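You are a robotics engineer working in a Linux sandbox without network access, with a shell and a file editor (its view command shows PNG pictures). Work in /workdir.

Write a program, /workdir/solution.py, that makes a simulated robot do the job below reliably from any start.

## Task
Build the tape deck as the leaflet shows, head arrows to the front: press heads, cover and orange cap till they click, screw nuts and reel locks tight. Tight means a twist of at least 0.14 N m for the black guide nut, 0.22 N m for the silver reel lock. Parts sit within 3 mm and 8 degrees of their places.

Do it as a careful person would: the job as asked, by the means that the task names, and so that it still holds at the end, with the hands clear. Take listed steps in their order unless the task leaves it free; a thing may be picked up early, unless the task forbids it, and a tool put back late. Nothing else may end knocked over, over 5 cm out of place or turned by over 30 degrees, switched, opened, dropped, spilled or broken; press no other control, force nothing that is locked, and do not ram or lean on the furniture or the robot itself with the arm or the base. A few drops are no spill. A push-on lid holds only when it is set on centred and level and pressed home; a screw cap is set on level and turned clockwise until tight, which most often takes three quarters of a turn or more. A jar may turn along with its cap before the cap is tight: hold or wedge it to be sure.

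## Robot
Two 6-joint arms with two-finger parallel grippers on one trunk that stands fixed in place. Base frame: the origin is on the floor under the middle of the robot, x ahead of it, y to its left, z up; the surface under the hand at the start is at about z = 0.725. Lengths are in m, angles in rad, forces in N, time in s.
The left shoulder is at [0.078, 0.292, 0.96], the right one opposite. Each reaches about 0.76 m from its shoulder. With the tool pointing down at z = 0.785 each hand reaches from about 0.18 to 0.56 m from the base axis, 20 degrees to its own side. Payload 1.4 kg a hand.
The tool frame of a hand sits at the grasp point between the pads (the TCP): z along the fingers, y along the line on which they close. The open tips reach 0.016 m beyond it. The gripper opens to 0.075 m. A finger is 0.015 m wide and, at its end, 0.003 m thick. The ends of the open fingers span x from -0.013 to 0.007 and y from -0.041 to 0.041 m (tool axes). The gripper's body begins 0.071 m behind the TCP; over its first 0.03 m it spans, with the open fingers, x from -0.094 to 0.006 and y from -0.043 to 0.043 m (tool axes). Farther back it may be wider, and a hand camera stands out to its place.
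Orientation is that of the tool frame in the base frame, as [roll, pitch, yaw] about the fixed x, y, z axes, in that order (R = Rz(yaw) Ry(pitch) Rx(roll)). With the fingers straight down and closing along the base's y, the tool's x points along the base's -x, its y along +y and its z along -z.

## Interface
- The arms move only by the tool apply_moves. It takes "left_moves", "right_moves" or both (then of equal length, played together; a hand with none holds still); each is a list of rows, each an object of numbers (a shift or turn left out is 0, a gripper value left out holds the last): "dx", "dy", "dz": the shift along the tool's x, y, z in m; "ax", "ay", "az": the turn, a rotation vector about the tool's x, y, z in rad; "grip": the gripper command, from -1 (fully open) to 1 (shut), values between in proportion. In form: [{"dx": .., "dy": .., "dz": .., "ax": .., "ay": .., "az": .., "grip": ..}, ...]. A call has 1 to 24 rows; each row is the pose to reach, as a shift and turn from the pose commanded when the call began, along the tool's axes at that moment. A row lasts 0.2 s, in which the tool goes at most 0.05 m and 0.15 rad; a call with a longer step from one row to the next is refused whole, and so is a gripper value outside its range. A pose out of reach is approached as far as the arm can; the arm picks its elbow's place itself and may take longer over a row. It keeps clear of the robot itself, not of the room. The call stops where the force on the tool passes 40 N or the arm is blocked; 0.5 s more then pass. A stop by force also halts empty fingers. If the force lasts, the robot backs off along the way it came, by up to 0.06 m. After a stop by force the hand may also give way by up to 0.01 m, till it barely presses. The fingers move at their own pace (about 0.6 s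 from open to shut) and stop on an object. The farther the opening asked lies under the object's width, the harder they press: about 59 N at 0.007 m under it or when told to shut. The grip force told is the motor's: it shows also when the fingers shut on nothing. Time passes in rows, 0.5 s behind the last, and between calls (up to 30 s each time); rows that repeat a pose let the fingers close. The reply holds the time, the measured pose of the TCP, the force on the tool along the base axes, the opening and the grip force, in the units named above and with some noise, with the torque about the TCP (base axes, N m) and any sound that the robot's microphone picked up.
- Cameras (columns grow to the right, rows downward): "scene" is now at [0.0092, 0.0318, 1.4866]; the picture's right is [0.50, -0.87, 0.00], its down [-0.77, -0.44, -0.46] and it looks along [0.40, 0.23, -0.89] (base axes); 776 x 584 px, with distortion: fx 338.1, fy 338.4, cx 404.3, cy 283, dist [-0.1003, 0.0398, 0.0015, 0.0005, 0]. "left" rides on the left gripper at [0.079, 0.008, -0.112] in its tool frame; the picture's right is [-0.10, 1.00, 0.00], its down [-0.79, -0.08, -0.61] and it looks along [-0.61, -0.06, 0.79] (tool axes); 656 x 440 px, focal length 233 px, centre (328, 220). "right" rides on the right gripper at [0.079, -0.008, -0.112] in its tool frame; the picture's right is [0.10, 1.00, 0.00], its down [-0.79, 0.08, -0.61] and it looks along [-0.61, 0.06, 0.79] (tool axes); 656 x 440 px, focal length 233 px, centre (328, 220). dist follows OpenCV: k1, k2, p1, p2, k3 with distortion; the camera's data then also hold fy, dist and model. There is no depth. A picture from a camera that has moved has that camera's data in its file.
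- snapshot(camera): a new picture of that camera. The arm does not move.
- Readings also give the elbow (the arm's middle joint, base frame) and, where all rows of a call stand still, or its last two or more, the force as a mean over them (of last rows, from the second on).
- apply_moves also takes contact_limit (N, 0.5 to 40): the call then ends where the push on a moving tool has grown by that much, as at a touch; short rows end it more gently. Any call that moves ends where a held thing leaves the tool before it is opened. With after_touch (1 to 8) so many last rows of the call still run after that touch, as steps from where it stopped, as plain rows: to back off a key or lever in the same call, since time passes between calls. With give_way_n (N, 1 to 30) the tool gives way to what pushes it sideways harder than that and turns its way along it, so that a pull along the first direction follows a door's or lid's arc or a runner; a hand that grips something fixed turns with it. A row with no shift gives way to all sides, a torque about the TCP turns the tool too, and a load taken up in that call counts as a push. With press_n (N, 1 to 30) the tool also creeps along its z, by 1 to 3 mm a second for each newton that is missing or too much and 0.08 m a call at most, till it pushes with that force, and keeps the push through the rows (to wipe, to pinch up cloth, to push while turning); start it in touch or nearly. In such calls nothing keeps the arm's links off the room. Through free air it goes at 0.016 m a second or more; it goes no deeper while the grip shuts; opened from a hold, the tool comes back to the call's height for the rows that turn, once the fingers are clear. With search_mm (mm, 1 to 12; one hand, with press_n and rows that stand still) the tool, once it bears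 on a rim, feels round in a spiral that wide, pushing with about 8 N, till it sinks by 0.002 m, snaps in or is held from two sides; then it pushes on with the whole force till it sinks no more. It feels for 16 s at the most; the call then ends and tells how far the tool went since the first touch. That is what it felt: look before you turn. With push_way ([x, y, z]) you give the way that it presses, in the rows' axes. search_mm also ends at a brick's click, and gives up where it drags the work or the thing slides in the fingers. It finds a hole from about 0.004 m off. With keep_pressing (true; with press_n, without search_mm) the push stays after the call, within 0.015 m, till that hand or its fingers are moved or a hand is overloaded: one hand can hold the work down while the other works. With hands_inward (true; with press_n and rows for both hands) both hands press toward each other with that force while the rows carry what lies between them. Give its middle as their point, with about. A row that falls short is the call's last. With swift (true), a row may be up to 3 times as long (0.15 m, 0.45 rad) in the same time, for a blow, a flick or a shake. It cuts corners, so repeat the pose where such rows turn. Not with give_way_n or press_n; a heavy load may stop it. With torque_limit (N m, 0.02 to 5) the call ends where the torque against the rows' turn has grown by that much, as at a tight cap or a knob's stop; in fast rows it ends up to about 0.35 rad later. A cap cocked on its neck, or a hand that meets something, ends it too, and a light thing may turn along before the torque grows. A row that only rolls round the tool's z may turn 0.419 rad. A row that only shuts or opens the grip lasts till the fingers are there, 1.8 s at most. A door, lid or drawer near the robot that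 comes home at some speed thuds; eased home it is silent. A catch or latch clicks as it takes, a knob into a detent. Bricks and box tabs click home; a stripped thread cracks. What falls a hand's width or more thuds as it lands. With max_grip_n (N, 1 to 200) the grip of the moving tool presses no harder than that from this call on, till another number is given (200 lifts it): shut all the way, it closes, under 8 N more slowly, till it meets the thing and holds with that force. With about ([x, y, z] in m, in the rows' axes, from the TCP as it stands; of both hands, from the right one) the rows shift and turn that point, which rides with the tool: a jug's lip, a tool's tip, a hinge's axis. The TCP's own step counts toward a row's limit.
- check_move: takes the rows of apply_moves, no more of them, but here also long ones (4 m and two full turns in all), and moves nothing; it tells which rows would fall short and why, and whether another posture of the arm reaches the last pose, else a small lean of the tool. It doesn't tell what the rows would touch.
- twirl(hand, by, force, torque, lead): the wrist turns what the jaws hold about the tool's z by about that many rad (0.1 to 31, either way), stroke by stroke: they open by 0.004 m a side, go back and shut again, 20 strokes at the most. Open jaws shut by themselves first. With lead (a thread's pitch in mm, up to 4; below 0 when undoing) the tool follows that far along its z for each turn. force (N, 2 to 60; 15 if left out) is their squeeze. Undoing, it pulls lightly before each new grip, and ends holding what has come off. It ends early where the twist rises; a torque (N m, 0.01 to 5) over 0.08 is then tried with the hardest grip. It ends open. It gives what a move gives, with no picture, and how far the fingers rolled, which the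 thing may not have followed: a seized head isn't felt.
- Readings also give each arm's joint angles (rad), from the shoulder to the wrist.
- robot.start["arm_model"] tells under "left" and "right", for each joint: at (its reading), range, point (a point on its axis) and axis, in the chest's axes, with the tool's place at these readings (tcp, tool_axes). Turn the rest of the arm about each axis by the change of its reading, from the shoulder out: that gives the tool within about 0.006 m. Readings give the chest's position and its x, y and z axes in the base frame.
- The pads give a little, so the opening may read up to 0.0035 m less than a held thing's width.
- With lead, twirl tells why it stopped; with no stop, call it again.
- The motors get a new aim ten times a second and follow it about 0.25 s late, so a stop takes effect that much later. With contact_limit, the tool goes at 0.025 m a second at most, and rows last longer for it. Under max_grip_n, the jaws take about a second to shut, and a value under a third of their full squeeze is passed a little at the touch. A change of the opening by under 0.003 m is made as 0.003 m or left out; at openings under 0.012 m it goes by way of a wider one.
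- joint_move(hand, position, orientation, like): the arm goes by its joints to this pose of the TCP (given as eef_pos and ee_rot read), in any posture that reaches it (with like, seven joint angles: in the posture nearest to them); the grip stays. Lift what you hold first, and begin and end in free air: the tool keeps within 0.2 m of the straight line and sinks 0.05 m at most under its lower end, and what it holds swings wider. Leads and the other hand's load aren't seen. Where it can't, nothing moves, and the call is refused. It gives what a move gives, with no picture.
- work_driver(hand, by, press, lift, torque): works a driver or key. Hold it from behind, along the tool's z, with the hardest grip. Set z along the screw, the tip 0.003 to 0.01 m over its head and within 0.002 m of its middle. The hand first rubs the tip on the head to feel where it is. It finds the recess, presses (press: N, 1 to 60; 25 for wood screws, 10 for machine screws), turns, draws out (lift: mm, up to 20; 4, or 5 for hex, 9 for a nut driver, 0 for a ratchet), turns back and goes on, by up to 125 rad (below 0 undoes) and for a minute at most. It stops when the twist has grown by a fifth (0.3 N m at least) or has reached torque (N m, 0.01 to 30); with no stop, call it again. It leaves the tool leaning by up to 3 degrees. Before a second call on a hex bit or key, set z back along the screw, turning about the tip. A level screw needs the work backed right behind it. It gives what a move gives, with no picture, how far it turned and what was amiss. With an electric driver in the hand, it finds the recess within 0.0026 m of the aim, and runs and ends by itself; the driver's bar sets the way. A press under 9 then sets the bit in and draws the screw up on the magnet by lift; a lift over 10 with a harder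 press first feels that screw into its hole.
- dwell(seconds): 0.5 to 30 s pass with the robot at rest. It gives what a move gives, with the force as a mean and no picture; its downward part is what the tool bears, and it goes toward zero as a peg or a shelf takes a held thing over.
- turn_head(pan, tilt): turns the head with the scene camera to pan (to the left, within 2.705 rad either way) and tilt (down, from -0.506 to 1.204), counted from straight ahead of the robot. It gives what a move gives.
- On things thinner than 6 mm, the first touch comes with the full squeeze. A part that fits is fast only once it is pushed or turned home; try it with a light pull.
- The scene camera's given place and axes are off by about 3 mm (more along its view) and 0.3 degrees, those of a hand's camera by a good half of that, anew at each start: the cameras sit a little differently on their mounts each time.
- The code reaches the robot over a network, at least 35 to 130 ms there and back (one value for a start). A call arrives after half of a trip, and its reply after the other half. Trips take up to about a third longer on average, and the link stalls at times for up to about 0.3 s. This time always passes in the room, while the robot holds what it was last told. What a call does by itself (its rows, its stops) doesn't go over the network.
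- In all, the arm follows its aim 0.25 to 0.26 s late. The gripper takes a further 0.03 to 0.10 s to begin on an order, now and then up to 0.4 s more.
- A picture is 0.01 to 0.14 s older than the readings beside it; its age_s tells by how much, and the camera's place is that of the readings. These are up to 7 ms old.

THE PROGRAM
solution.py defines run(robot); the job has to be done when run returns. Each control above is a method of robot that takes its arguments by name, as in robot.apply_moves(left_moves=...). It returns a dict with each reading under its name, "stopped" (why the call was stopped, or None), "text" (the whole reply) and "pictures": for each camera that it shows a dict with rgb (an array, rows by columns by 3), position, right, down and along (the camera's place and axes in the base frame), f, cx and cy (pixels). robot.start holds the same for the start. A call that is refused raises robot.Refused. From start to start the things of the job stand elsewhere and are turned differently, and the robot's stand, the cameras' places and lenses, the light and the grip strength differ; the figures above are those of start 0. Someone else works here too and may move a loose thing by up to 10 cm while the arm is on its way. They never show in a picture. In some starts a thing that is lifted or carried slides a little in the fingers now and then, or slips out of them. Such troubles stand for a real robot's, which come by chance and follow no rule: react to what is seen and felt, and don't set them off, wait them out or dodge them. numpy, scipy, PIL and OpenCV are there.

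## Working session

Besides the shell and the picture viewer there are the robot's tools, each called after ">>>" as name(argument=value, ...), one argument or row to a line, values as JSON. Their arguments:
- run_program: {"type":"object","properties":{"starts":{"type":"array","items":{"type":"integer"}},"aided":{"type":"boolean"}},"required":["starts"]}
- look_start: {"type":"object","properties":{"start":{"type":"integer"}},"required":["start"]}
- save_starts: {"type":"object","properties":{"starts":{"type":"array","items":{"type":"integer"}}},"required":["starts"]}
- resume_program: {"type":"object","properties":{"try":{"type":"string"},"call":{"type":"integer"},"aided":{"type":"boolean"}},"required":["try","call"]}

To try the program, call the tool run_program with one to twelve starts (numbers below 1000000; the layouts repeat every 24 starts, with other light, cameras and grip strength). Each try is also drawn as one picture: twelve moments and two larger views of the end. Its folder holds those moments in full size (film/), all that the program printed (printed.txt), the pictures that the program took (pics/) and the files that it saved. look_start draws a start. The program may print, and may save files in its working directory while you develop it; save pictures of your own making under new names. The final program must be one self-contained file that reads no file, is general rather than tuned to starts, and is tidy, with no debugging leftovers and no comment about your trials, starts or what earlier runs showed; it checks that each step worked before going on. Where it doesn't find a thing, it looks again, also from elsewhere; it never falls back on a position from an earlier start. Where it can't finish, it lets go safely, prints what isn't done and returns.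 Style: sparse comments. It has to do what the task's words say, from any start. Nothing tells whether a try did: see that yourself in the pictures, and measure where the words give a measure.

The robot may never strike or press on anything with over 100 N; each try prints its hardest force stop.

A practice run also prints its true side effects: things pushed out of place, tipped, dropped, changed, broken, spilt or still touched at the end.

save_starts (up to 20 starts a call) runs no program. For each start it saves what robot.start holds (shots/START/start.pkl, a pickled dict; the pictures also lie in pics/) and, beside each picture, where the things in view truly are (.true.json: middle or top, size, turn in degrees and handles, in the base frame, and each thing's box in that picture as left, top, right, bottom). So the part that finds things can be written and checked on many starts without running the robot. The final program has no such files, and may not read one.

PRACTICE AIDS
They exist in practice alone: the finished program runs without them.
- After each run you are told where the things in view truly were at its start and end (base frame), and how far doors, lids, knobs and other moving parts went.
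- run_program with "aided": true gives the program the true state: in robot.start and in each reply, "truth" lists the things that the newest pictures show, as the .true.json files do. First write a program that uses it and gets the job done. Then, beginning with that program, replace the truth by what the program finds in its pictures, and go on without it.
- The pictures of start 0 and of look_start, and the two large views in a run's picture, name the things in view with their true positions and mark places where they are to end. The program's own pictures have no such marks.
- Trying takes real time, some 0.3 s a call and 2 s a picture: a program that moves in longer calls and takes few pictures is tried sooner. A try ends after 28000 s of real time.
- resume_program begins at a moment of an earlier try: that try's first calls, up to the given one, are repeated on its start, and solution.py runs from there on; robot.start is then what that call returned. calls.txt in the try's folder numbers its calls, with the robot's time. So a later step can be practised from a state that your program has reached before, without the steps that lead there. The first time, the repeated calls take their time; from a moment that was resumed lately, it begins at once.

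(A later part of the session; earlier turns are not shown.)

```bash
cd /workdir && cat src/40_arm.py src/45_plan.py
```

```text
# ---------------------------------------------------------------- arm

DOWN = frame(turn=(0, np.pi, 0))
LINKS = np.array([(0, 0, 0), (20, 0, 0), (0, 0, 264), (245, 0, 60), (0, 0, -74), (0, 0, 0)], float)
AXES = np.eye(3)[[2, 1, 1, 1, 0, 2]]
WRIST = np.array([-44, 0, -166.3])
LOWEST = np.array([-2.5, -1.5, -1.33, -3.1, -1.5, -2.06])
HIGHEST = np.array([2.5, 2.05, 1.48, -.035, 1.5, 2.06])
STIFFNESS = np.array([80, 80, 80, 10, 10, 10]) * 1e3
FRICTION = np.array([.2, .45, .6, .45, .3, .2]) * DEG  # how far a joint lags before it slides
FLEX = np.array([.1, .17, .08, .09, .09, .09])  # give beyond the motor, for each unit of lag under load
SHAKE = np.array([.2, .24, -.4, .4, .4, .4]) * DEG
RUN_UP = 2 * FRICTION + np.array([.35, .6, .6, .6, .5, .5]) * DEG


def tool_turn(heading, pitch):
    """Fingers down, then leaning towards the heading; they close across it."""
    return spin(heading) @ frame(turn=(0, -pitch, 0)) @ DOWN


class Linkage:
    def __init__(self, side):
        self.base = np.array([60., 300. if side == "left" else -300., 960.])

    def joints(self, q):
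        T, frames = frame(self.base), []
        for link, axis, angle in zip(LINKS, AXES, q):
            T = T @ frame(link, axis * angle)
            frames.append(T)
        return frames

    def forward(self, q):
        return self.joints(q)[-1] @ frame(WRIST) @ DOWN

    def jacobian(self, q, point):
        frames = np.array(self.joints(q))
        axes = np.einsum("nij,nj->ni", frames[:, :3, :3], AXES)
        return np.c_[np.cross(axes, point - frames[:, :3, 3]), axes].T

    def angles(self, T):
        R = T[:3, :3] @ DOWN[:3, :3]
        wrist = T[:3, 3] - R @ WRIST - self.base
        turn = np.arctan2(wrist[1], wrist[0])
        R = spin(-turn)[:3, :3] @ R
        pitch = np.arctan2(R[0, 2], R[2, 2])
        out = norm(wrist[:2]) - LINKS[1, 0] - LINKS[4, 2] * np.sin(pitch)
        up = wrist[2] - LINKS[4, 2] * np.cos(pitch)
        upper, fore = norm(LINKS[2:4])
        bend = np.arccos(np.clip((out ** 2 + up ** 2 - upper ** 2 - fore ** 2) / (2 * upper * fore), -1, 1))
        shoulder = np.arctan2(out, up) - np.arctan2(fore * np.sin(bend), upper + fore * np.cos(bend))
        elbow = bend - np.arctan2(LINKS[3, 0], LINKS[3, 2])
        return np.array([turn, shoulder, elbow, pitch - shoulder - elbow, -np.arcsin(R[1, 2]),
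                         np.arctan2(R[1, 0], R[1, 1])])


def leeway(q):
    """How far the joints are from their limits; a straight elbow counts sooner."""
    return min((q - LOWEST - (0, 0, .25, 0, 0, 0)).min(), (HIGHEST - q).min())


class Calibration:
    """Kalman filter for what lies between the motors' readings and the true poses of the hand and the deck."""
    OFFSET, PLAY, SHIFT, MOUNT, DECK = slice(0, 6), slice(6, 12), slice(12, 15), slice(15, 21), slice(21, 27)
    PLAY_SIZE = np.array([.2, .08, .08, .15, .2, .2]) * DEG

    def __init__(self, linkage, mount):
        self.linkage, self.mount = linkage, mount
        self.deck = np.eye(4)
        self.x = np.zeros(27)
        self.forget()

    def forget(self):
        self.P = np.diag(np.r_[np.array([1.2, 1.2, 1.2, 2.5, 2.5, 2.5]) * DEG, self.PLAY_SIZE, [7] * 3,
                               [1.2] * 3, [.2 * DEG] * 3, [.5] * 3, np.array([.5, .5, .2]) * DEG] ** 2)

    def error(self):
        return self.x[self.OFFSET] + self.x[self.PLAY]

    def tool(self, q):
        return frame(self.x[self.SHIFT]) @ self.linkage.forward(q + self.error())

    def lens(self):
        return self.mount @ frame(*self.x[self.MOUNT].reshape(2, 3))

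    def camera(self, q):
        return self.tool(q) @ self.lens()

    def reading(self, T):
        return self.linkage.angles(frame(-self.x[self.SHIFT]) @ T) - self.error()

    def moved(self, travel):
        keep = np.ones(27)
        keep[self.PLAY] = np.exp(-norm(travel) / .3)
        keep[6] *= np.exp(-abs(travel[0]) / .02)
        self.x *= keep
        self.P *= np.outer(keep, keep)
        self.P[self.PLAY, self.PLAY] += np.diag(self.PLAY_SIZE ** 2 * (1 - keep[self.PLAY] ** 2))

    def sensitivity(self, q):
        """How the deck would seem to move in the picture with each unknown."""
        camera, origin = self.camera(q), self.deck[:3, 3]
        R = camera[:3, :3]
        joints = self.linkage.jacobian(q + self.error(), origin - self.x[self.SHIFT])
        mount = np.block([[R, np.cross(R.T, origin - camera[:3, 3]).T], [np.zeros((3, 3)), R]])
        return np.c_[-joints, -joints, -np.eye(6)[:, :3], -mount, np.eye(6)]

    def doubt(self, q):
        H = self.sensitivity(q)
        return H @ self.P @ H.T + spread(.1, .02)

    def update(self, q, fit):
        doubt = self.doubt(q)
        gain = self.P @ self.sensitivity(q).T @ np.linalg.inv(doubt)
        self.x += gain @ twist(self.deck, fit.pose)
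        self.P -= gain @ (doubt - fit.doubt) @ gain.T
        self.deck = nudge(self.deck, self.x[self.DECK])
        self.x[self.DECK] = 0


class Arm:
    """Moves are queued as joint readings, and sent by go()."""

    def __init__(self, robot, side):
        self.robot, self.side = robot, side
        self.linkage = Linkage(side)
        self.aim = self.read_pose(robot.start)
        self.q = self.last = self.linkage.angles(self.aim)
        self.calibration = Calibration(self.linkage, inv(self.aim) @ lens_pose(robot.start["pictures"][side]))
        self.rows, self.heard, self.gain, self.lead = [], "", 1., None
        self.read(robot.start)
        self.goal, self.jaws = self.pose, self.opening

    def read_pose(self, reply):
        turn = Rotation.from_euler("xyz", reply[self.side + "_ee_rot"])
        return frame(np.array(reply[self.side + "_eef_pos"]) * 1e3, turn.as_rotvec())

    def sense(self, T):
        q = self.linkage.angles(T)
        lag = self.linkage.angles(self.aim) - q
        q = q - FLEX * (lag - lag.clip(-FRICTION, FRICTION))
        self.calibration.moved(q - self.q)
        self.q = q

    def read(self, reply):
        """Takes in a reply; tells why its move ended early, if it did."""
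        stopped = reply.get("stopped") or next((key for key in reply if "out of reach" in key), None)
        if stopped:
            self.aim = self.read_pose(reply)
        self.sense(self.read_pose(reply))
        self.opening = reply[self.side + "_finger_gap"] * 1e3
        self.force = np.array(reply[self.side + "_contact_force"])
        self.torque = np.array(reply[self.side + "_ft_torque"])
        self.heard += str(reply.get("heard") or "")
        return stopped

    @property
    def pose(self):
        return self.calibration.tool(self.q)

    def bearing(self, point):
        return np.arctan2(*(point - self.linkage.base)[1::-1])

    def solve(self, T):
        """Joint readings for the pose; the tool leans outwards as far as it must."""
        axis = spin(self.bearing(T[:3, 3]))[:3, 1]
        for lean in np.arange(0, 70, 1.) * DEG:
            q = self.calibration.reading(swing(T, T[:3, 3], -lean * axis))
            if leeway(q) > 0:
                return q
        raise Setback("a pose is out of reach")

    def queue(self, q):
        self.last = np.clip(q, LOWEST + (0, 0, .06, 0, 0, 0), HIGHEST - .005)
        self.rows.append((self.last, self.jaws))

    def wait(self, rows=1):
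        for _ in range(rows):
            self.queue(self.last)

    def fingers(self, opening):
        self.jaws = opening
        self.wait()

    def shake(self):
        """A dying wiggle, which leaves the joints in the middle of their friction."""
        q = self.last
        for share in (1, -1, .7, -.5, .3, 0):
            self.queue(q + share * SHAKE)

    def ease(self):
        """Takes the load off: aims at where the tool is."""
        start, self.goal = self.last, self.pose
        n = int(np.abs(self.q - start).max() / .04) + 1
        for k in range(1, n + 1):
            self.queue(start + (self.q - start) * k / n)

    def line(self, T, pace=30):
        step = twist(self.goal, T)
        n = int(max(norm(step[:3]) / pace, norm(step[3:]) / .13)) + 1
        for k in range(1, n + 1):
            self.queue(self.solve(nudge(self.goal, step * k / n)))
        self.goal = T

    def glide(self, T):
        """Comes down to the pose with a run-up, so that each joint lags as it did before and as it will further down."""
        q = self.solve(T)
        way = q - self.solve(lift(T, -8))
        way = np.where(way < -1e-6, -1, 1) * np.maximum(np.abs(way), RUN_UP)
        if self.lead is None:
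            self.lead = -np.sign(way) * FRICTION
        for share in (1, 1, .6, .3, .1, 0, 0):
            self.queue(q + self.lead + share * way)
        self.goal = T

    def learn(self):
        """After a glide through free air: notes how far the aim has to lead the joints."""
        self.goal, self.lead = self.pose, self.last - self.q

    def sink(self, depth, pace):
        """Goes on straight down after a glide."""
        for step in np.linspace(0, depth, int(abs(depth) / pace) + 2)[1:]:
            self.queue(self.solve(lift(self.goal, -step)) + self.lead)
        self.goal = lift(self.goal, -depth)
        self.wait()

    def arc(self, centre, turn, pace):
        n = int(norm(turn) / pace) + 1
        for k in range(1, n + 1):
            self.queue(self.solve(swing(self.goal, centre, turn * k / n)))
        self.goal = swing(self.goal, centre, turn)

    def rise(self, height):
        if self.goal[2, 3] < height - 1:
            self.line(lift(self.goal, height - self.goal[2, 3]))

    def travel(self, T, height):
        """Up to the height, across by the joints, and down to the pose."""
        self.lead = None
        self.rise(height)
        end = lift(T, max(0, height - T[2, 3]))
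        a, b = self.last, self.solve(end)
        n = int(max(np.abs(b - a).max() / .125, norm(twist(self.goal, end)[3:]) / .125,
                    norm(end[:3, 3] - self.goal[:3, 3]) / 40)) + 1
        for k in range(1, n + 1):
            A = self.calibration.tool(a + (b - a) * k / n)
            self.queue(self.solve(lift(A, max(0, height - A[2, 3]))))
        self.goal = end
        self.line(T)

    def bear(self, point, shares, force=0., torque=0.):
        """Presses down on the point and twists clockwise about it, with nothing else; in N and N m."""
        load = np.r_[-force * UP, -1e3 * torque * UP] @ self.linkage.jacobian(self.q, point)
        for share in shares:
            self.queue(self.q + share * (1 + FLEX) * load / STIFFNESS)

    def go(self, **options):
        """Sends the queued rows; tells why the arm stopped early, if it did."""
        pending, self.rows = self.rows, []
        limit = np.array([50, .15]) * (3 if options.get("swift") else 1)
        while pending:
            rows, origin, before = [], inv(self.aim), np.zeros(6)
            while pending and len(rows) < 24:
                q, jaws = pending[0]
                T = self.linkage.forward(q)
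                if (norm(twist(self.aim, T).reshape(2, 3)) > .95 * limit).any():
                    pending.insert(0, ((self.linkage.angles(self.aim) + q) / 2, jaws))
                    continue
                row = twist(np.eye(4), origin @ T)
                if (norm((row - before).reshape(2, 3)) > .99 * limit).any():
                    break
                pending.pop(0)
                self.aim, before = T, row
                rows.append(dict(zip(("dx", "dy", "dz", "ax", "ay", "az"), (row / ([1e3] * 3 + [1] * 3)).tolist()),
                                 grip=float(np.clip(1 - jaws / 37.5, -1, 1))))
            stopped = self.read(self.robot.apply_moves(**{self.side + "_moves": rows}, **options))
            if stopped:
                self.last, self.goal = self.q, self.pose
                return stopped

    def park(self):
        self.rise(940)
        self.queue(np.array([1.3 if self.side == "left" else -1.3, -.2, 0, -.5, 0, 0]))
        self.goal = self.calibration.tool(self.last)

    def snapshot(self):
        picture = self.robot.snapshot(camera=self.side)["pictures"][self.side]
        self.sense(lens_pose(picture) @ inv(self.calibration.mount))
        return View(picture, self.calibration.camera(self.q), self.gain)


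# ---------------------------------------------------------------- planning

CRUISE = 880.  # the TCP's height on its way
ABOVE = 45.  # how far above its grip the hand looks at a part
HEADINGS = np.arange(0, 360, 15) * DEG
PITCHES = np.arange(-45, 51, 5) * DEG


def grasp(centre, low, heading, pitch):
    """The tool aims at the centre, with the lowest corner of its fingertips at the height low."""
    depth = (centre[2] - low - 7.5 * abs(np.sin(pitch))) / np.cos(pitch)
    return frame(centre) @ tool_turn(heading, pitch) @ frame((0, 0, depth - 16))


def grasp_axis(low, heading, pitch):
    """A grasp of something that stands on the origin."""
    return grasp((low + 6 * np.cos(pitch) + 7.5 * abs(np.sin(pitch))) * UP, low, heading, pitch)


def heading_of(tool):
    return np.arctan2(-tool[0, 1], tool[1, 1])


class Hold:
    """A pose of the tool, how wide its fingers are to open there, and how awkward that is."""

    def __init__(self, pose=None, opening=0., cost=np.inf):
        self.pose, self.opening, self.cost = pose, opening, cost


class Planner:
    """Chooses holds that the arm reaches with room to spare, and from which its camera sees the work."""

    def __init__(self, arm, view, ground, things, part=None):
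        self.arm, self.view, self.ground, self.things, self.part = arm, view, ground, things, part
        self.deck, self.slack = arm.calibration.deck, 0

    def strain(self, T, rise=30.):
        q, lifted = (self.arm.calibration.reading(lift(T, height)) for height in (0, rise))
        room = min(leeway(q), leeway(lifted) + .06)
        return 3 / room + 4 * abs(q[5]) + 10 * abs(q[4]) + 3 * norm(q - self.arm.q) if room > .06 else np.inf

    def risk(self, T, opening):
        hand = (gripper(opening) + CAMERA_BOX).at(T)
        gaps = np.array([hand.at(frame(4 * UP)).clearance(self.ground), hand.clearance(self.things) + self.slack])
        return (40 / gaps).sum() if gaps.min() > 1.5 else np.inf

    def seen(self, T, points, blockers):
        return self.view.moved(T @ self.arm.calibration.lens()).shows(np.eye(4), points, blockers)

    def part_unseen(self, T):
        points = self.part.centre + self.part.kind.size.min() / 3 * circle(6)
        return 60 * (~self.seen(lift(T, ABOVE), points, self.things)).mean()

    def vantage(self, T):
        """From where to look at the part before taking it with the tool at T."""
        if self.part_unseen(T) > 15:
            poses = [frame(self.part.centre) @ tool_turn(heading, pitch) for heading in HEADINGS for pitch in PITCHES]
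            costs = [self.strain(A, ABOVE) for A in poses]
            costs = [cost + 5 * self.part_unseen(A) + self.risk(lift(A, ABOVE), 25) + 20 * norm(twist(T, A)[3:])
                     if cost < np.inf else cost for cost, A in zip(costs, poses)]
            T = poses[np.argmin(costs)]
        return lift(T, ABOVE)

    def deck_unseen(self, T):
        points = put(self.deck, DECK.edges[::4, :3])
        points = points[norm(points - T[:3, 3]) < 200]
        return 600 / (self.seen(lift(T, 20), points, gripper(25).at(lift(T, 20))).sum() + 5)

    def best(self, poses, width, blindness=None):
        best = Hold()
        for strain, T in sorted(((self.strain(T), T) for T in poses), key=lambda pair: pair[0]):
            if strain >= best.cost - 15:
                break
            strain += blindness(T) if blindness else 0
            for margin in (18, 12, 7):
                if strain + 120 / margin < best.cost - 8:
                    cost = strain + 120 / margin + self.risk(T, width + margin)
                    if cost < best.cost:
                        best = Hold(T, width + margin, cost)
        return best

    def direct(self, step):
        """Holds that take the upright part and set it on its place."""
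        kind, seat = step.kind, self.deck @ step.seat
        turns = [spin(turn) for turn in kind.turns or HEADINGS]
        sides = {0: 0}
        if kind.turns == [0]:
            sides = {90: 0, -90: 0, 0: 25, 180: 25}
        shifts = {(0, 0, 0): 0, (0, 0, 4): 20, (3.5, 0, 7): 80}
        grips = [(abs(pitch) / DEG + sides[side] + shifts[shift], spin(side * DEG) @ frame(shift) @ grasp_axis(kind.tips, 0, pitch))
                 for pitch in PITCHES[PITCHES > -.3] for shift in shifts for side in sides
                 if kind.tips + shift[2] < kind.size[2] - 3]
        best = np.inf, None, None
        for extra, grip in sorted(grips, key=lambda pair: pair[0]):
            if extra + 60 < best[0]:
                width = self.part.width(self.part.pose @ grip)
                take = self.best([self.part.pose @ turn @ grip for turn in turns], width, self.part_unseen)
                if extra + take.cost + 30 < best[0]:
                    place = self.best([seat @ turn @ grip for turn in turns], width, self.deck_unseen)
                    if extra + take.cost + place.cost < best[0]:
                        best = extra + take.cost + place.cost, take, place
        return best[1:]

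    def free_spot(self, pitch, width):
        """Where on the table a part can be set down."""
        spots = corners((270, 300), np.arange(-200, 201, 50), [TABLE_Z]) + self.arm.linkage.base * (0, 1, 0)
        room = np.array([self.things.distance(spot[None] + 12 * UP) for spot in spots])
        spots = spots[room > min(70, .8 * room.max())]
        return self.best([frame(spot) @ grasp_axis(2, heading, pitch) for spot in spots for heading in HEADINGS[::2]],
                         width)

    def by_table(self):
        """Holds that take the part and set it down on the table, more upright than it was."""
        part, axis = self.part, self.part.pose[:3, 2]
        tilt, foot = tilt_of(part.pose), part.solids.points[:, 2].min()
        if np.sin(tilt) > .3:
            headings = np.arctan2(axis[1], axis[0]) + HEADINGS[::6]
        else:
            headings = yaw_of(part.pose) + HEADINGS[::6 if part.kind.turns else 1]
        wanted = np.pi / 2 if tilt > 150 * DEG else 0
        toppling = np.arctan2(*part.kind.size[[0, 2]])
        spots = [self.free_spot(pitch, part.kind.size[0]) for pitch in PITCHES]
        best = np.inf, None, None
        for heading in headings:
            for pitch in PITCHES:
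                for raised in (0, 4, 8):
                    low = max(foot + 1.5, part.centre[2] - 13) + raised
                    T = grasp(part.centre + max(0, low + 8 - part.centre[2]) * UP, low, heading, pitch)
                    tilts = np.array([tilt_of(tool_turn(0, then) @ inv(T) @ part.pose) for then in PITCHES])
                    misses = np.minimum(tilts, np.pi - tilts) if part.kind.reversible else np.abs(tilts - wanted)
                    costs = 300 * np.minimum(misses / toppling, 1) ** 2 + [spot.cost for spot in spots] + 8 * raised
                    if costs.min() + 25 < best[0] and part.width(T) < 55 and low < part.centre[2] + 3:
                        take = self.best([T], part.width(T), self.part_unseen)
                        if costs.min() + take.cost < best[0]:
                            best = costs.min() + take.cost, take, spots[costs.argmin()]
        return best[1:]

    def holds(self, step):
        """Where to take the part, where to put it, and whether that is its place; None if there is no way."""
        for self.slack in (0, 3, 6):
            take, place = self.direct(step) if self.part.upright else (None, None)
            if take:
                return take, place, True
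            take, place = self.by_table()
            if take:
                return take, place, False

    def free_headings(self, foot, low, pitch, opening):
        """The longest run of headings, counter-clockwise, through which the hand can turn about an upright axis."""
        runs = [[]]
        for heading in self.arm.bearing(foot) + np.arange(-130, 131, 10) * DEG:
            T = frame(foot) @ grasp_axis(low, heading, pitch)
            if self.strain(T, 0) + self.risk(T, opening) < 80:
                runs[-1].append(heading)
            else:
                runs.append([])
        return max(runs, key=len)

    def lookouts(self, middle):
        for point in corners((250, 360, 470, 580), middle[1] + np.arange(-450, 451, 75), [CRUISE]):
            for turn in (-1.2, -.6, 0, .6, 1.2):
                for pitch in (0, .25, .5, .7):
                    T = frame(point) @ tool_turn(self.arm.bearing(point) + turn, pitch)
                    if self.strain(T, 0) + self.risk(T, 75) < 45:
                        yield T
                        break
```

```bash
cd /workdir && cat src/50_look.py src/60_job.py
```

```text
# ---------------------------------------------------------------- what is where

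GOOD = .45  # the score from which a part counts as recognised


class Workplace:
    """Keeps track of the deck, the loose parts and the part in the hand."""

    def __init__(self, robot):
        self.robot = robot
        self.arms = [Arm(robot, side) for side in ("left", "right")]
        self.arm = self.board = self.view = None
        self.todo, self.done = list(LEAFLET), []
        self.sightings, self.mistakes = [], []
        self.held = None  # the part in the fingers, in the camera's frame
        self.taken = None  # its pose when that was last known well
        self.lost = {}  # where parts of a kind have left the fingers

    @property
    def deck(self):
        return self.arm.calibration.deck

    @property
    def camera(self):
        return self.arm.calibration.camera(self.arm.q)

    @property
    def load(self):
        return Part(self.held.kind, self.camera @ self.held.pose)

    def seat(self, step):
        return self.deck @ step.seat

    def offset(self, step):
        """Where the held part's foot is, from its place."""
        return self.load.pose[:3, 3] - self.seat(step)[:3, 3]

    def built(self):
        return sum((step.kind.shape.solids.at(self.seat(step)) for step in self.done), Solids())

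    def hand(self):
        return gripper(self.arm.opening).at(self.arm.pose)

    def fixtures(self):
        return DECK.solids.at(self.deck) + self.built() + STAND.at(self.board) + BODY

    def ground(self):
        return TABLE + BOARD.solids.at(self.board)

    def needed(self, kind):
        return sum(step.kind is kind for step in self.todo) - bool(self.held and self.held.kind is kind)

    def loose(self):
        """The best sightings that agree with each other and with the leaflet's count."""
        parts = []
        for part in sorted(self.sightings, key=lambda part: -part.merit):
            if (sum(other.kind is part.kind for other in parts) < self.needed(part.kind)
                    and not any(part.overlaps(other) for other in parts)):
                parts.append(part)
        return parts

    def missing(self, kinds):
        found = [part.kind for part in self.loose() if part.score > GOOD]
        return [kind for kind in kinds if found.count(kind) < self.needed(kind)]

    def forget(self, part):
        self.sightings = [other for other in self.sightings if not other.overlaps(part)]

    def planner(self, part=None):
        others = [other.solids for other in self.loose() if part is None or not other.overlaps(part)]
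        return Planner(self.arm, self.view, self.ground(), sum(others, self.fixtures()), part)

    def go(self, **options):
        stopped = self.arm.go(**options)
        if stopped:
            raise Setback(stopped)

    def orient(self):
        """Finds the deck with the scene camera, and calibrates the nearer arm on it."""
        for arm in self.arms:
            arm.park()
            arm.go()
        for pan in (.5, 0, -.5, None):
            try:
                view = View(self.robot.snapshot(camera="scene")["pictures"]["scene"])
                deck = find_deck(view)
                board = find_board(view, deck)
                break
            except Setback:
                if pan is None:
                    raise
                self.robot.turn_head(pan=pan, tilt=1.)
        arm = self.arm = self.arm or self.arms[int(deck[1, 3] < 0)]
        self.board = spin(yaw_of(board), (*board[:2, 3], BOARD_Z))
        arm.calibration.deck = spin(yaw_of(deck), (*deck[:2, 3], DECK_Z))
        arm.calibration.forget()
        for k, (shift, heading) in enumerate([((-90, 0, 175), 0), ((-80, 60, 115), -50), ((-80, -60, 115), 50)]):
            arm.travel(frame(self.deck[:3, 3] + shift) @ tool_turn(heading * DEG, 10 * DEG), CRUISE)
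            arm.wait(2)
            self.go()
            self.view = arm.snapshot()
            if k == 0:
                arm.calibration.update(arm.q, lock_on(self.view, self.deck, arm.calibration.doubt(arm.q), self.hand()))
                arm.calibration.forget()
                self.view.pose = self.camera
            if not self.align():
                raise Setback("the hand's camera does not find the deck")
            if k == 0:
                slate = DECK.faces["slate"][:, :3]
                slate = slate[self.view.shows(self.deck, slate, self.hand() + self.built())]
                arm.gain = SLATE / np.median(self.view.pick(self.view.rgb, self.deck, slate), axis=0)

    def align(self):
        """Corrects the calibration by the deck in the last picture; tells whether the deck showed."""
        calibration, q = self.arm.calibration, self.arm.q
        blockers = self.hand() + self.built() + (self.load.solids if self.held else Solids())
        doubt = calibration.doubt(q)
        fit = self.fit = self.view.fit(DECK, self.deck, doubt, blockers)
        surprise = twist(self.deck, fit.pose)
        if fit.hits < 40 or fit.share < .6 or surprise @ np.linalg.solve(doubt, surprise) > 40:
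            return False
        calibration.update(q, fit)
        self.view.pose = self.camera
        return True

    def look(self):
        self.go()
        self.view = self.arm.snapshot()
        return self.align()

    def floor_plan(self):
        """A grid of points on whatever a part may lie on."""
        xs, ys = np.arange(180, 740, 3.), self.board[1, 3] + np.arange(-600, 600, 3.)
        grid = np.stack(np.meshgrid(xs, ys, 0), -1)[:, :, 0]
        tops = (self.ground() + DECK.solids.at(self.deck) + self.built()).top(grid.reshape(-1, 3))
        grid[..., 2] = tops.reshape(grid.shape[:2])
        return grid

    def scan(self, view, blockers, floor, kinds, fallen=False):
        for kind in kinds:
            turns = kind.fallen if fallen else kind.standing
            spots = likely_spots(view, kind, floor, blockers) if turns else []
            spots = [spot for spot in spots if spot[2] < BOARD_Z + 5 or kind in self.lost]
            for spot in spots[:5 if kind.turns else 9]:
                part = recognise(view, kind, spot, max(12 if fallen else 7, kind.size[0] / 5), blockers, turns)
                part.score *= .6 ** sum(other.kind is kind and other.overlaps(part) for other in self.mistakes)
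                if part.score > .25 and blockers.distance(part.centre[None]) > 3:
                    self.sightings.append(part)

    def survey(self, kinds, near=None):
        """Looks over the table, each time where least is known, until these kinds of parts are found."""
        floor, planner = self.floor_plan(), self.planner()
        cells = floor[::8, ::8].reshape(-1, 3) + 8 * UP
        unknown = np.exp(-(norm(cells - self.board[:3, 3]) / 480) ** 4) * (1 + (cells[:, 2] > BOARD_Z))
        if near is not None:
            unknown = .2 * unknown + np.exp(-(norm((cells - near)[:, :2]) / 130) ** 2)
        unknown *= (cells[:, 2] < DECK_Z) | any(kind in self.lost for kind in kinds)
        lookouts = list(planner.lookouts(self.board[:3, 3]))
        covers = np.array([planner.seen(T, cells, gripper(self.arm.opening).at(T) + self.fixtures())
                           * np.clip((400 - norm(cells - put(T, self.arm.calibration.lens()[:3, 3]))) / 80, 0, .9)
                           for T in lookouts])
        views = []
        for count in range(1, 15):
            k = (covers @ unknown).argmax()
            unknown = unknown * (1 - covers[k])
            covers[k] = 0
            self.arm.travel(lookouts[k], CRUISE)
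            self.arm.wait(2)
            self.look()
            views.append((self.view, self.hand() + self.fixtures()))
            self.scan(*views[-1], floor, [kind for kind in KINDS if self.needed(kind)])
            while views and (near is not None or count >= 6):
                self.scan(*views.pop(), floor, self.missing(kinds), fallen=True)
            if not self.missing(kinds):
                break

    def inspect(self, part):
        """Replaces what was known of the part's surroundings by a close look; gives the part as it shows now."""
        self.look()
        view, blockers = self.view, self.hand() + self.fixtures()
        blockers = sum((other.solids for other in self.loose() if not other.overlaps(part)), blockers)
        self.forget(part)
        spot = np.array([*part.centre[:2], part.solids.points[:, 2].min()])
        guesses = [recognise(view, kind, spot, 8, blockers, kind.standing) for kind in KINDS if self.needed(kind)]
        if not part.upright or max(guess.score for guess in guesses if guess.kind is part.kind) < .55:
            guesses.append(recognise(view, part.kind, spot, 10, blockers, part.kind.fallen))
            guesses[-1].score *= .85
        self.sightings += [guess for guess in guesses if guess.score > .3]
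        for other in self.loose():
            if other.kind is part.kind and other.overlaps(part):
                return other
        self.mistakes.append(part)
        self.scan(view, blockers, self.floor_plan(), [part.kind])

    def watch_load(self, shifts):
        """Finds the held part between the fingers; the doubts are along the heading, across it and upwards."""
        kind, blockers = self.held.kind, self.hand() + self.fixtures()
        turns = (.5, 2, 3) if kind.turns else (.5, 1, .01) if self.load.upright else (.5, 2, 2)
        doubt, guesses = spread(shifts, turns, heading_of(self.arm.pose)), []
        for slide in (0, 4.5, -4.5, -9):
            pose = self.view.fit(kind.shape, lift(self.camera @ self.taken, slide), doubt, blockers, (4, 3, 2, 2)).pose
            score = self.view.score(kind.shape, pose[None], blockers)[0]
            guesses.append(Part(kind, inv(self.camera) @ pose, score / (1.5 if slide else 1)))
        self.held = max(guesses, key=lambda guess: guess.score)

    def sitting(self, step):
        """The step's part as it shows on its pin in the last picture."""
        blockers, kind = self.hand() + self.built(), step.kind
        poses = np.array([self.seat(step) @ spin(turn, (0, 0, height))
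                          for height in np.arange(0, step.pin) for turn in kind.turns or [0]])
        pose = poses[self.view.score(kind.shape, poses, blockers).argmax()]
        doubt = spread((.4, .4, 2), (.5, .5, 2 if kind.turns else .01))
        pose = self.view.fit(kind.shape, pose, doubt, blockers, (3, 2)).pose
        return Part(kind, pose, self.view.score(kind.shape, pose[None], blockers)[0])


# ---------------------------------------------------------------- the job

PECKS = [(0, 0), (0, 0), (1.2, 0), (-1.2, 0), (0, 1.2), (0, -1.2), (0, 0), (2.4, 0), (-2.4, 0)]
HOVER = 6.  # how far over its pin a part is lined up
SPARE_TORQUE = .2  # the joints' friction shows in the torque reading, so that has to pass the leaflet's by this much


class Job(Workplace):
    def holds(self, width):
        return -4.5 < self.arm.opening - width < 2

    def choose(self, step):
        if not any(part.kind is step.kind for part in self.loose()):
            self.survey([step.kind], self.lost.get(step.kind, self.arm.pose[:3, 3]))
        parts = [part for part in self.loose() if part.kind is step.kind]
        if not parts:
            raise Setback("it is not to be found")
        return min(parts, key=lambda part: norm(part.centre - self.seat(step)[:3, 3]) - 500 * (part.score > GOOD))

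    def approach(self, step):
        """Brings the open hand above a part of the step's kind; gives the part, and where to take and put it."""
        part = None
        for _ in range(8):
            fresh, part = part is not None, part or self.choose(step)
            planner = self.planner(part)
            plan = planner.holds(step)
            if not plan:
                self.forget(part)
                self.mistakes.append(part)
                raise Setback("there is no way to take hold of it")
            vantage = planner.vantage(plan[0].pose)
            way = twist(self.arm.pose, vantage)
            if fresh and norm(way[:3]) < 20 and norm(way[3:]) < .4:
                return part, *plan
            self.arm.jaws = plan[0].opening
            self.arm.travel(vantage, CRUISE)
            self.arm.glide(vantage)
            self.go()
            self.arm.learn()
            part = self.inspect(part)
        raise Setback("it does not keep still")

    def pick(self, part, take):
        arm, kind, target = self.arm, part.kind, take.pose
        arm.jaws = take.opening
        arm.line(lift(target, ABOVE))
        for _ in range(3):
            arm.glide(lift(target, 24))
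            self.go()
            arm.learn()
            arm.glide(lift(target, 24))
            arm.sink(24, 6)
            self.look()
            blockers = self.hand() + self.fixtures()
            if self.view.shows(np.eye(4), part.centre[None], self.fixtures()).all():
                seen = refine(self.view, part, blockers)
                if self.view.rate(kind.shape, seen.pose[None], blockers)[1][0] < .3:
                    raise Setback("it is not between the fingers")
                target, part = frame(seen.centre - part.centre) @ target, seen
            if (np.abs(twist(arm.pose, target)[:3] @ spin(heading_of(target))[:3, :3]) < (2.2, 3, 1.6)).all():
                break
            arm.line(lift(arm.goal, 24), 8)
        arm.fingers(0)
        self.go(max_grip_n=200)
        if not self.holds(part.width(target)):
            raise Setback("the fingers have missed it")
        self.forget(part)
        centred = frame(-put(inv(arm.pose), part.centre)[1] * arm.pose[:3, 1]) @ part.pose
        self.held = Part(kind, inv(self.camera) @ centred)
        self.taken = self.held.pose
        self.look()
        self.watch_load((1.5, .6, .7))
        self.taken = self.held.pose
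        arm.line(lift(arm.goal, 25), 10)

    def release(self, opening):
        arm, self.held = self.arm, None
        arm.ease()
        arm.fingers(opening)
        arm.line(lift(arm.goal, ABOVE), 10)
        arm.wait(2)
        self.go()

    def set_down(self, place):
        """Lowers the held part on to the table and lets go."""
        arm = self.arm
        gap = put(place.pose @ inv(arm.pose), self.load.solids.points)[:, 2].min() - TABLE_Z
        arm.travel(lift(place.pose, 20), CRUISE)
        arm.glide(lift(place.pose, 20))
        arm.sink(23 + min(gap, 1.5), 4)
        self.go()
        part = self.load
        self.release(place.opening)
        self.inspect(Part(part.kind, resting(part.kind, np.eye(4), np.array([*part.centre[:2], TABLE_Z]))))

    def fetch(self, step):
        """Takes the step's part so that it can be set on its place, and gives the hold for that."""
        for _ in range(5):
            part, take, place, direct = self.approach(step)
            self.pick(part, take)
            if direct:
                return place
            self.set_down(place)
        raise Setback("it does not come to stand upright")

    def line_up(self, step, turn, aside, shifts):
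        """Steers the held part over its pin by sight."""
        arm, reach = self.arm, step.kind.radius if step.kind.turns else 0

        def wanted():
            return frame(aside) @ self.seat(step) @ spin(turn, (0, 0, step.pin + HOVER))

        for _ in range(6):
            arm.glide(wanted() @ inv(self.load.pose) @ arm.pose)
            self.look()
            arm.learn()
            self.watch_load(shifts)
            miss = twist(self.load.pose, wanted())
            if norm(miss[:2]) + reach * abs(miss[5]) < .5 and miss[2] < 3:
                break

    def peck(self, step, depth):
        """Lowers the part lightly; tells how far it has gone on to its pin."""
        self.arm.sink(self.offset(step)[2] - step.pin + depth, 2.5)
        self.go()
        return step.pin - self.offset(step)[2]

    def press(self, step, forces):
        """Presses harder and harder; tells whether the part has clicked home."""
        arm, borne = self.arm, 0
        arm.heard = ""
        for force in forces:
            arm.bear(self.load.centre, [*np.linspace(borne / force, 1, 4)[1:], 1], force=force)
            self.go()
            borne = force
            if "snap" in arm.heard:
                break
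        arm.bear(self.load.centre, (.7, .4, .15), force=borne)
        self.go()
        return "snap" in arm.heard

    def set_on(self, step, place):
        """Gets the held part on to its pin, and clicks it home if it is such a part."""
        arm, kind = self.arm, step.kind
        turn = yaw_of(inv(self.seat(step)) @ place.pose @ inv(arm.pose) @ self.load.pose)
        if kind.turns:
            turn = min(kind.turns, key=lambda other: abs(wrap(other - turn)))
        for _ in range(2):
            arm.travel(lift(self.seat(step) @ spin(turn), 58 - step.seat[2, 3]) @ inv(self.load.pose) @ arm.pose, CRUISE)
            arm.wait(2)
            if self.look():
                break
            self.orient()
        shifts = (.6, .4, 1.)
        self.watch_load(shifts)
        arm.line(lift(arm.goal, step.pin + HOVER + 8 - self.offset(step)[2]), 12)
        for k, aside in enumerate([(0, 5)] * (step.fixing == "screw") + PECKS):
            aside = put(spin(heading_of(arm.pose)), (*aside, 0))
            self.line_up(step, turn, aside, shifts)
            depth = self.peck(step, 7 if step.fixing else 14)
            if step.fixing is None and depth > 6 or step.fixing == "screw" and k and depth > 1:
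                return
            rested = inv(self.camera) @ lift(self.load.pose, depth)
            if step.fixing == "click":
                if (k or depth > 1.5 or abs(depth) < 1) and self.press(step, (14, 20, 26, 32)[:4 if depth > 1.5 or k > 5 else 2]):
                    return
            if abs(depth) < 6 and not (k and step.fixing == "screw"):
                self.held.pose, self.taken, shifts = rested, rested, (1.5, .5, .15)
            arm.ease()
            arm.line(lift(arm.goal, step.pin + HOVER + 4 - self.offset(step)[2]), 8)
        raise Setback("it does not go on")

    def lower(self, step):
        self.arm.sink(self.arm.goal[2, 3] - self.arm.pose[2, 3] + self.offset(step)[2] + 4, 5)
        self.go()
        if self.offset(step)[2] > 3:
            self.press(step, [8])

    def tighten(self, step, foot):
        """Twists the part slowly; tells whether it has come to bear well over the leaflet's torque."""
        arm, torque = self.arm, step.torque + SPARE_TORQUE
        for _ in range(12):
            before = heading_of(arm.pose)
            arm.bear(foot, (.7, 1, 1), force=1, torque=torque)
            self.go(max_grip_n=200)
            if wrap(before - heading_of(arm.pose)) < .6 * DEG:
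                if arm.torque[2] > step.torque + SPARE_TORQUE:
                    return True
                torque += .06
        return False

    def screw(self, step):
        arm, planner, width = self.arm, self.planner(), step.kind.size[0]
        foot, opening = self.seat(step)[:3, 3], width + 22
        runs = {pitch: planner.free_headings(foot, 4, pitch, opening) for pitch in PITCHES[PITCHES >= 0]}
        pitch = max(runs, key=lambda pitch: min(len(runs[pitch]), 20) - 6 * pitch)
        if len(runs[pitch]) < 4:
            raise Setback("there is no room to turn it")
        run = runs[pitch][max(0, len(runs[pitch]) - 20) // 2:][:20]
        first, last = run[-1], run[0]
        own = planner.free_headings(foot, step.kind.tips + 4, np.arccos(-arm.pose[2, 2]), width)
        span = np.clip(wrap(heading_of(arm.pose) - own[0] - 2) + 2, 0, 3.3) if own else 0
        self.held = None
        for _ in range(int(11 * 2 * np.pi / (first - last))):
            arm.arc(foot, -span * UP, .14)
            stopped = arm.go(torque_limit=.12, max_grip_n=25)
            self.stroked(step, stopped)
            if (stopped or arm.torque[2] > .2) and self.holds(width) and self.tighten(step, foot):
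                return
            arm.ease()
            arm.fingers(opening)
            heading = last + wrap(heading_of(arm.goal) - last - 2) + 2
            arm.line(frame(foot) @ grasp_axis(4, heading, pitch), 8)
            arm.arc(foot, (first - heading) * UP, .28)
            self.go(swift=True)
            arm.shake()
            self.go()
            arm.fingers(0)
            self.go()
            if not self.holds(width):
                raise Setback("it has come off its thread")
            arm.goal, span = lift(arm.goal, -3), first - last
        raise Setback("it does not get tight")

    def stroked(self, step, stopped):
        pass

    def mount(self, step):
        place = self.fetch(step)
        self.set_on(step, place)
        if step.fixing == "screw":
            self.screw(step)
        elif step.fixing is None:
            self.lower(step)
        self.release(place.opening)
        self.look()
        self.sitting(step)

    def recover(self):
        """Gets the hand clear; what it still holds goes on the table."""
        arm = self.arm
        arm.rows = []
        if self.held and self.holds(self.load.width(arm.pose)):
            arm.ease()
            self.set_down(self.planner().free_spot(np.arccos(-arm.pose[2, 2]), arm.opening))
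        else:
            if self.held:
                self.lost[self.held.kind] = self.load.centre
            self.release(max(arm.jaws, 40))
```

```bash
cd /workdir && cat src/30_vision.py src/35_search.py
```

```text
# ---------------------------------------------------------------- vision

def lens_pose(picture):
    axes = np.column_stack([picture[k] for k in ("right", "down", "along")])
    return frame(np.array(picture["position"]) * 1e3, Rotation.from_matrix(axes).as_rotvec())


class View:
    """A picture without distortion, and the camera's pose."""

    def __init__(self, picture, pose=None, gain=1.):
        self.f = picture["f"]
        self.centre = np.array([picture["cx"], picture["cy"]]) - .5
        self.rgb = np.float32(picture["rgb"])
        if np.any(picture.get("dist", 0)):
            lens = np.array([[self.f, 0, self.centre[0]], [0, self.f, self.centre[1]], [0, 0, 1]])
            real = lens.copy()
            real[1, 1] = picture.get("fy", self.f)
            self.rgb = cv2.undistort(self.rgb, real, np.array(picture["dist"]), None, lens)
        self.pose = lens_pose(picture) if pose is None else pose
        self.gain = gain

    def moved(self, pose):
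        view = copy.copy(self)
        view.pose = pose
        return view

    @cached_property
    def light(self):
        return np.log(cv2.GaussianBlur(np.float32(self.rgb * self.gain), (0, 0), .6) + 12)

    @cached_property
    def paints(self):
        """For each paint, how well each pixel agrees with it."""
        u, v = -np.diff(self.light, axis=2).transpose(2, 0, 1)
        odds = np.array([-((u - a) ** 2 + (v - b) ** 2) / (2 * .06 ** 2) for a, b in HUES.values()])
        odds = np.exp(odds - odds.max(0))
        paints = dict(zip(HUES, odds / odds.sum(0)))
        level = self.light.mean(2)
        glare = np.clip((self.rgb[..., 1] - 225) / 15, 0, 1)
        neutral = paints["grey"] + paints["slate"]
        steel = np.maximum(paints["grey"] + np.clip(level - 4, .7, 1) * paints["slate"], glare)
        paints.update(black=neutral * np.clip((5.05 - level) / .65, 0, 1), grey=steel * (1 - .3 * glare),
                      steel=steel * np.clip((level - 3.5) / .9, 0, 1), brass=np.maximum(paints["brass"], .7 * glare),
                      slate=paints["slate"] + .3 * paints["grey"], red=paints["red"] + paints["pink"],
                      plain=np.exp(-(self.slopes ** 2).sum((2, 3)) / .07 ** 2))
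        return paints

    @cached_property
    def slopes(self):
        light = cv2.GaussianBlur(self.light, (0, 0), .9)
        return np.stack(np.gradient(light, axis=(1, 0)), 2)

    def project(self, T, points):
        """Pixels and camera coordinates of points given in the frame T."""
        A = inv(self.pose) @ T
        local = np.asarray(points, float) @ A[..., :3, :3].swapaxes(-1, -2) + (A[:, None, :3, 3] if A.ndim > 2 else A[:3, 3])
        return local[..., :2] / np.maximum(local[..., 2:], 5) * self.f + self.centre, local

    def sample(self, pixels, image=None, how=cv2.INTER_CUBIC):
        pixels = np.float32(pixels)
        return cv2.remap(self.rgb if image is None else image, pixels[..., 0], pixels[..., 1], how,
                         borderMode=cv2.BORDER_REPLICATE)

    def shows(self, T, points, blockers):
        pixels, local = self.project(T, points)
        inside = (local[:, 2] > 20) & (pixels > 4).all(1) & (pixels < np.array(self.rgb.shape[1::-1]) - 5).all(1)
        inside[inside] = ~blockers.hides(self.pose[:3, 3], put(T, points[inside]), 1.5)
        return inside

    def visible_edges(self, shape, T, blockers):
        eye = put(inv(T), self.pose[:3, 3])
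        edges = shape.seen_from(eye)
        edges = edges[self.shows(T, edges[:, :3], blockers)]
        return edges[~shape.solids.hides(eye, edges[:, :3], -.35)]

    def pick(self, image, poses, points):
        column, row = np.rint(self.project(poses, points)[0]).astype(int).T
        return image[row.T.clip(0, image.shape[0] - 1), column.T.clip(0, image.shape[1] - 1)]

    def normals(self, edges, T):
        at, along, out = (self.project(T, edges[:, :3] + .1 * way)[0] for way in (0, edges[:, 3:6], edges[:, 6:9]))
        along = (along - at) / (norm(along - at)[:, None] + 1e-12)
        normal = along[:, ::-1] * (1, -1)
        return at, along, normal * np.sign(((out - at) * normal).sum(1))[:, None]

    def rate(self, shape, poses, blockers):
        """How well the paints, and how well the edges, of the shape show at each of some nearby poses."""
        T = poses[len(poses) // 2]
        eye = put(inv(T), self.pose[:3, 3])
        paint, count = np.ones(len(poses)), 0
        for name, face in shape.faces.items():
            way = T[2, :3] if name in METALS else eye / norm(eye)
            face = face[face[:, 3:] @ way > .45, :3]
            if len(face):
                face = face[self.shows(T, face, blockers)]
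                count += 1
                paint *= self.pick(self.paints[name], poses, face).mean(1) + .02 if len(face) > 2 else .1
        edges = self.visible_edges(shape, T, blockers)
        if len(edges) < 12:
            return paint * 0, paint * 0
        _, along, normal = self.normals(edges, T)
        slopes = self.pick(self.slopes, poses, edges[:, :3])
        across, stray = (np.einsum("pnic,ni->pnc", slopes, way) for way in (normal, along))
        tint = edges[:, 9:12]
        response = np.where(tint.any(1), -(across * tint).sum(2), norm(across) / 1.7) - norm(stray) / 1.7
        weight = edges[:, 12] ** -2
        return paint ** (1 / max(count, 1)), np.tanh(np.maximum(response, 0) / .045) @ weight / weight.sum()

    def score(self, shape, poses, blockers):
        paint, edges = self.rate(shape, poses, blockers)
        return paint ** .7 * edges ** 1.3

    def match_edges(self, edges, T, reach):
        """For each edge point: the pixel where the picture has that edge, its normal, and a weight."""
        at, along, normal = self.normals(edges, T)
        steps = np.arange(-reach - 2, reach + 2.1, .5)
        across = at[:, None] + steps[:, None] * normal[:, None]
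        profile = sum(self.sample(across + k * along[:, None]) for k in (-.8, 0, .8)) / 3
        slope = 2 * gaussian_filter1d(profile, 1.4, axis=1, order=1)
        tint = edges[:, None, 9:12]
        response = np.where(tint.any(2), -(slope * tint).sum(2), norm(slope) / 1.7)
        best = (response * np.exp(-.5 * (steps / reach) ** 2))[:, 3:-3].argmax(1) + 3
        before, peak, after = (response[np.arange(len(best)), best + k] for k in (-1, 0, 1))
        fine = np.clip(.5 * (before - after) / np.minimum(before - 2 * peak + after, -1e-6), -1, 1)
        found = (peak > 1.5) & (np.abs(steps[best]) < reach)
        spread = edges[:, 12] * np.hypot(1, 6 / np.maximum(peak, 1))
        return edges[:, :3], at + normal * (steps[best] + fine / 2)[:, None], normal, found / spread ** 2

    def match_words(self, words, T):
        matches = []
        for x, y, a, b in words:
            patch = np.stack(np.meshgrid(np.arange(x - a, x + a + .1, .5), np.arange(y - b, y + b + .1, .5), PAINT), -1)
            patch = patch[:, :, 0]
            light = self.sample(self.project(T, patch)[0]) @ BRIGHT
            ink = np.maximum(light - 1.15 * np.percentile(light, 30, axis=0).mean(), 0)
            if ink.max() > 15:
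                pixel = self.project(T, (patch * ink[..., None]).sum((0, 1)) / ink.sum())[0]
                matches.append(([(x, y, PAINT)] * 2, [pixel] * 2, np.eye(2), [6., 6.]))
        return matches

    def fit(self, shape, prior, doubt, blockers, reaches=(6, 4, 3, 2), start=None):
        """Pulls the shape's pose onto the picture's edges; doubt is the prior pose's covariance."""
        T = prior if start is None else start
        firmness = np.linalg.inv(doubt)
        for k, reach in enumerate(reaches):
            if k % 2 == 0:
                edges = self.visible_edges(shape, T, blockers)
                words = [(x, y, a, b) for x, y, a, b in shape.words if self.shows(
                    T, corners((x - a, x, x + a), (y - b, y + b), [PAINT]), blockers + shape.solids.at(lift(T, -3))).all()]
            if len(edges) < 8:
                return Fit(prior, doubt, 0, 0)
            matches = [self.match_edges(edges, T, reach)] + self.match_words(words, T)
            points, pixels, normals, trust = (np.concatenate(column) for column in zip(*matches))
            for _ in range(3):
                at, local = self.project(T, points)
                depth = np.maximum(local[:, 2], 5)
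                pull = np.c_[normals, -(normals * local[:, :2]).sum(1) / depth] * (self.f / depth)[:, None]
                pull = pull @ self.pose[:3, :3].T
                jacobian = np.c_[pull, np.cross(points @ T[:3, :3].T, pull)]
                miss = ((at - pixels) * normals).sum(1)
                weighted = jacobian.T * (trust / (1 + (4 * miss / reach) ** 2))
                information = weighted @ jacobian + firmness
                T = nudge(T, -np.linalg.solve(information, weighted @ miss + firmness @ twist(prior, T)))
        hits = int(((trust > 0) & (np.abs(miss) < .8)).sum())
        return Fit(T, np.linalg.inv(information), hits, hits / len(miss))


class Fit:
    def __init__(self, pose, doubt, hits, share):
        self.pose, self.doubt, self.hits, self.share = pose, doubt, hits, share


def spread(shift, turn, heading=0.):
    """Covariance of a pose, from its deviations (mm and degrees) along the heading, across it and upwards."""
    axes = np.kron(np.eye(2), spin(heading)[:3, :3])
    return axes @ np.diag(np.r_[np.broadcast_to(shift, 3), np.broadcast_to(turn, 3) * DEG] ** 2) @ axes.T



# ---------------------------------------------------------------- finding things

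class Part:
    def __init__(self, kind, pose, score=1.):
        self.kind, self.pose, self.score = kind, pose, score

    @property
    def centre(self):
        return put(self.pose, self.kind.middle)

    @cached_property
    def solids(self):
        return self.kind.shape.solids.at(self.pose)

    @property
    def upright(self):
        return tilt_of(self.pose) < 10 * DEG

    @property
    def merit(self):
        """A large part outranks the small one that a detail of it resembles."""
        return self.score + .02 * min(self.kind.radius, 20)

    def width(self, tool):
        """What it measures between the fingers."""
        share, size = np.abs(tool[:3, 1] @ self.pose[:3, :3]), self.kind.size
        return share @ size if self.kind.turns else norm(share[:2]) * size[0] + share[2] * size[2]

    def overlaps(self, other):
        return (norm(self.centre - other.centre) < self.kind.radius + other.kind.radius
                and min(self.solids.distance(other.centre[None]) - other.kind.size.min() / 3,
                        other.solids.distance(self.centre[None]) - self.kind.size.min() / 3) < 0)


def resting(kind, turn, at):
    """The pose in which the part, turned like this, rests with its middle over a point of the ground."""
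    T = turn @ frame(-kind.middle)
    return frame(at - put(T, kind.shape.solids.points)[:, 2].min() * UP) @ T


def shifted(T, shifts):
    poses = np.tile(T, (len(shifts), 1, 1))
    poses[:, :3, 3] += shifts
    return poses


def square(reach, step):
    offsets = np.arange(-(reach // step), reach // step + 1) * step
    return corners(offsets, offsets, [0])


def recognise(view, kind, at, reach, blockers, turns):
    """The best match for a part that rests near this point in one of these ways."""
    shifts = square(reach, max(1.4, reach / 8, 1.4 * norm(at - view.pose[:3, 3]) / view.f))
    guesses = []
    for turn in turns:
        poses = shifted(resting(kind, turn, at), shifts)
        scores = view.score(kind.shape, poses, blockers)
        guesses.append(Part(kind, poses[scores.argmax()], scores.max()))
    guesses.sort(key=lambda part: -part.score)
    parts = [refine(view, part, blockers) for part in guesses[:4] if part.score > max(.12, .6 * guesses[0].score)]
    return max(parts, key=lambda part: part.score, default=Part(kind, frame(at), 0))


def refine(view, part, blockers):
    leaning = 15 * DEG < tilt_of(part.pose) % (np.pi / 2) < 75 * DEG
    turn = (12, 12, 12) if leaning else (.4, .4, .01 if part.kind.turns is None and part.upright else 12)
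    doubt = spread((5, 5, 4 if leaning else 2), turn)
    reaches = (7, 5, 3, 2) if part.kind.radius > 30 else (4, 3, 2, 2)
    pose = view.fit(part.kind.shape, part.pose, doubt, blockers, reaches).pose
    return Part(part.kind, pose, view.score(part.kind.shape, pose[None], blockers)[0])


def likely_spots(view, kind, floor, blockers):
    """The points of a grid (3 mm apart) over which the paints of the part's top stand out, best first."""
    paints = [paint for paint, face in kind.shape.faces.items() if paint != "plain" and face[:, 2].max() > kind.size[2] - 1]
    chance = view.pick(sum(view.paints[paint] for paint in paints), np.eye(4), floor + 1.7 * kind.middle)
    size = min(kind.size[0] / 2, 30) / 3
    chance = cv2.GaussianBlur(chance, (0, 0), .6 * size) - cv2.GaussianBlur(chance, (0, 0), 1.6 * size)
    peaks = (chance == cv2.dilate(chance, np.ones((int(size) * 2 + 1,) * 2))) & (chance > .08)
    spots = floor[peaks][np.argsort(-chance[peaks])]
    near = norm(spots - view.pose[:3, 3]) < 380 + 2 * kind.radius
    return spots[near & view.shows(np.eye(4), spots + 2 * kind.middle, blockers)]


def plan_view(height, step):
    return np.stack(np.meshgrid(np.arange(190, 800, step), np.arange(-800, 800, step), height), -1)[:, :, 0].astype(float)


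def find_deck(view):
    """The deck in the scene camera's picture."""
    grid = plan_view(DECK_Z, 5)
    slate = view.pick(view.paints["slate"] + view.paints["grey"], np.eye(4), grid)
    near_board = cv2.blur(view.pick(view.paints["board"], np.eye(4), grid), (40, 120))
    chance = cv2.blur(slate.clip(0, 1), (46, 46)) * np.sqrt(near_board.clip(0))
    centre, guesses = grid.reshape(-1, 3)[chance.argmax()], []
    for yaw in np.arange(0, 360, 5) * DEG:
        poses = shifted(spin(yaw, centre), square(90, 7.5))
        paint, edges = view.rate(DECK, poses, Solids())
        guesses.append(((paint * (edges + .3)).max(), poses[(paint * (edges + .3)).argmax()]))
    fits = [view.fit(DECK, T, spread((15, 15, 2), (.4, .4, 5)), Solids(), (6, 4, 3, 2, 2, 2))
            for _, T in sorted(guesses, key=lambda guess: -guess[0])[:10]]
    best = max(fits, key=lambda fit: fit.hits)
    if best.share < .45:
        raise Setback("the deck is not to be seen")
    return best.pose


def lock_on(view, deck, doubt, blockers):
    """The deck in the picture of a camera that may look some degrees aside from where it is thought to."""
    angles = np.arange(-8, 8.1, 1) * DEG
    poses = np.array([swing(deck, view.pose[:3, 3], turn) for turn in corners(angles, angles, angles)])
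    paint, edges = view.rate(DECK, poses, blockers)
    fits = [view.fit(DECK, deck, doubt, blockers, (10, 6, 4, 3, 2, 2), poses[k])
            for k in np.argsort(-paint * (edges + .3))[:12:2]]
    return max(fits, key=lambda fit: fit.hits)


def find_board(view, deck):
    grid = plan_view(BOARD_Z, 4)
    green = cv2.blur(view.pick(view.paints["board"] - view.paints["wood"] / 2, np.eye(4), grid), (75, 175))
    if green.max() < .1:
        raise Setback("the board is not to be seen")
    centre = grid.reshape(-1, 3)[green.argmax()]
    return view.fit(BOARD, frame(centre), spread((15, 15, 1), (.2, .2, 3)), DECK.solids.at(deck), (8, 5, 3, 2)).pose
```

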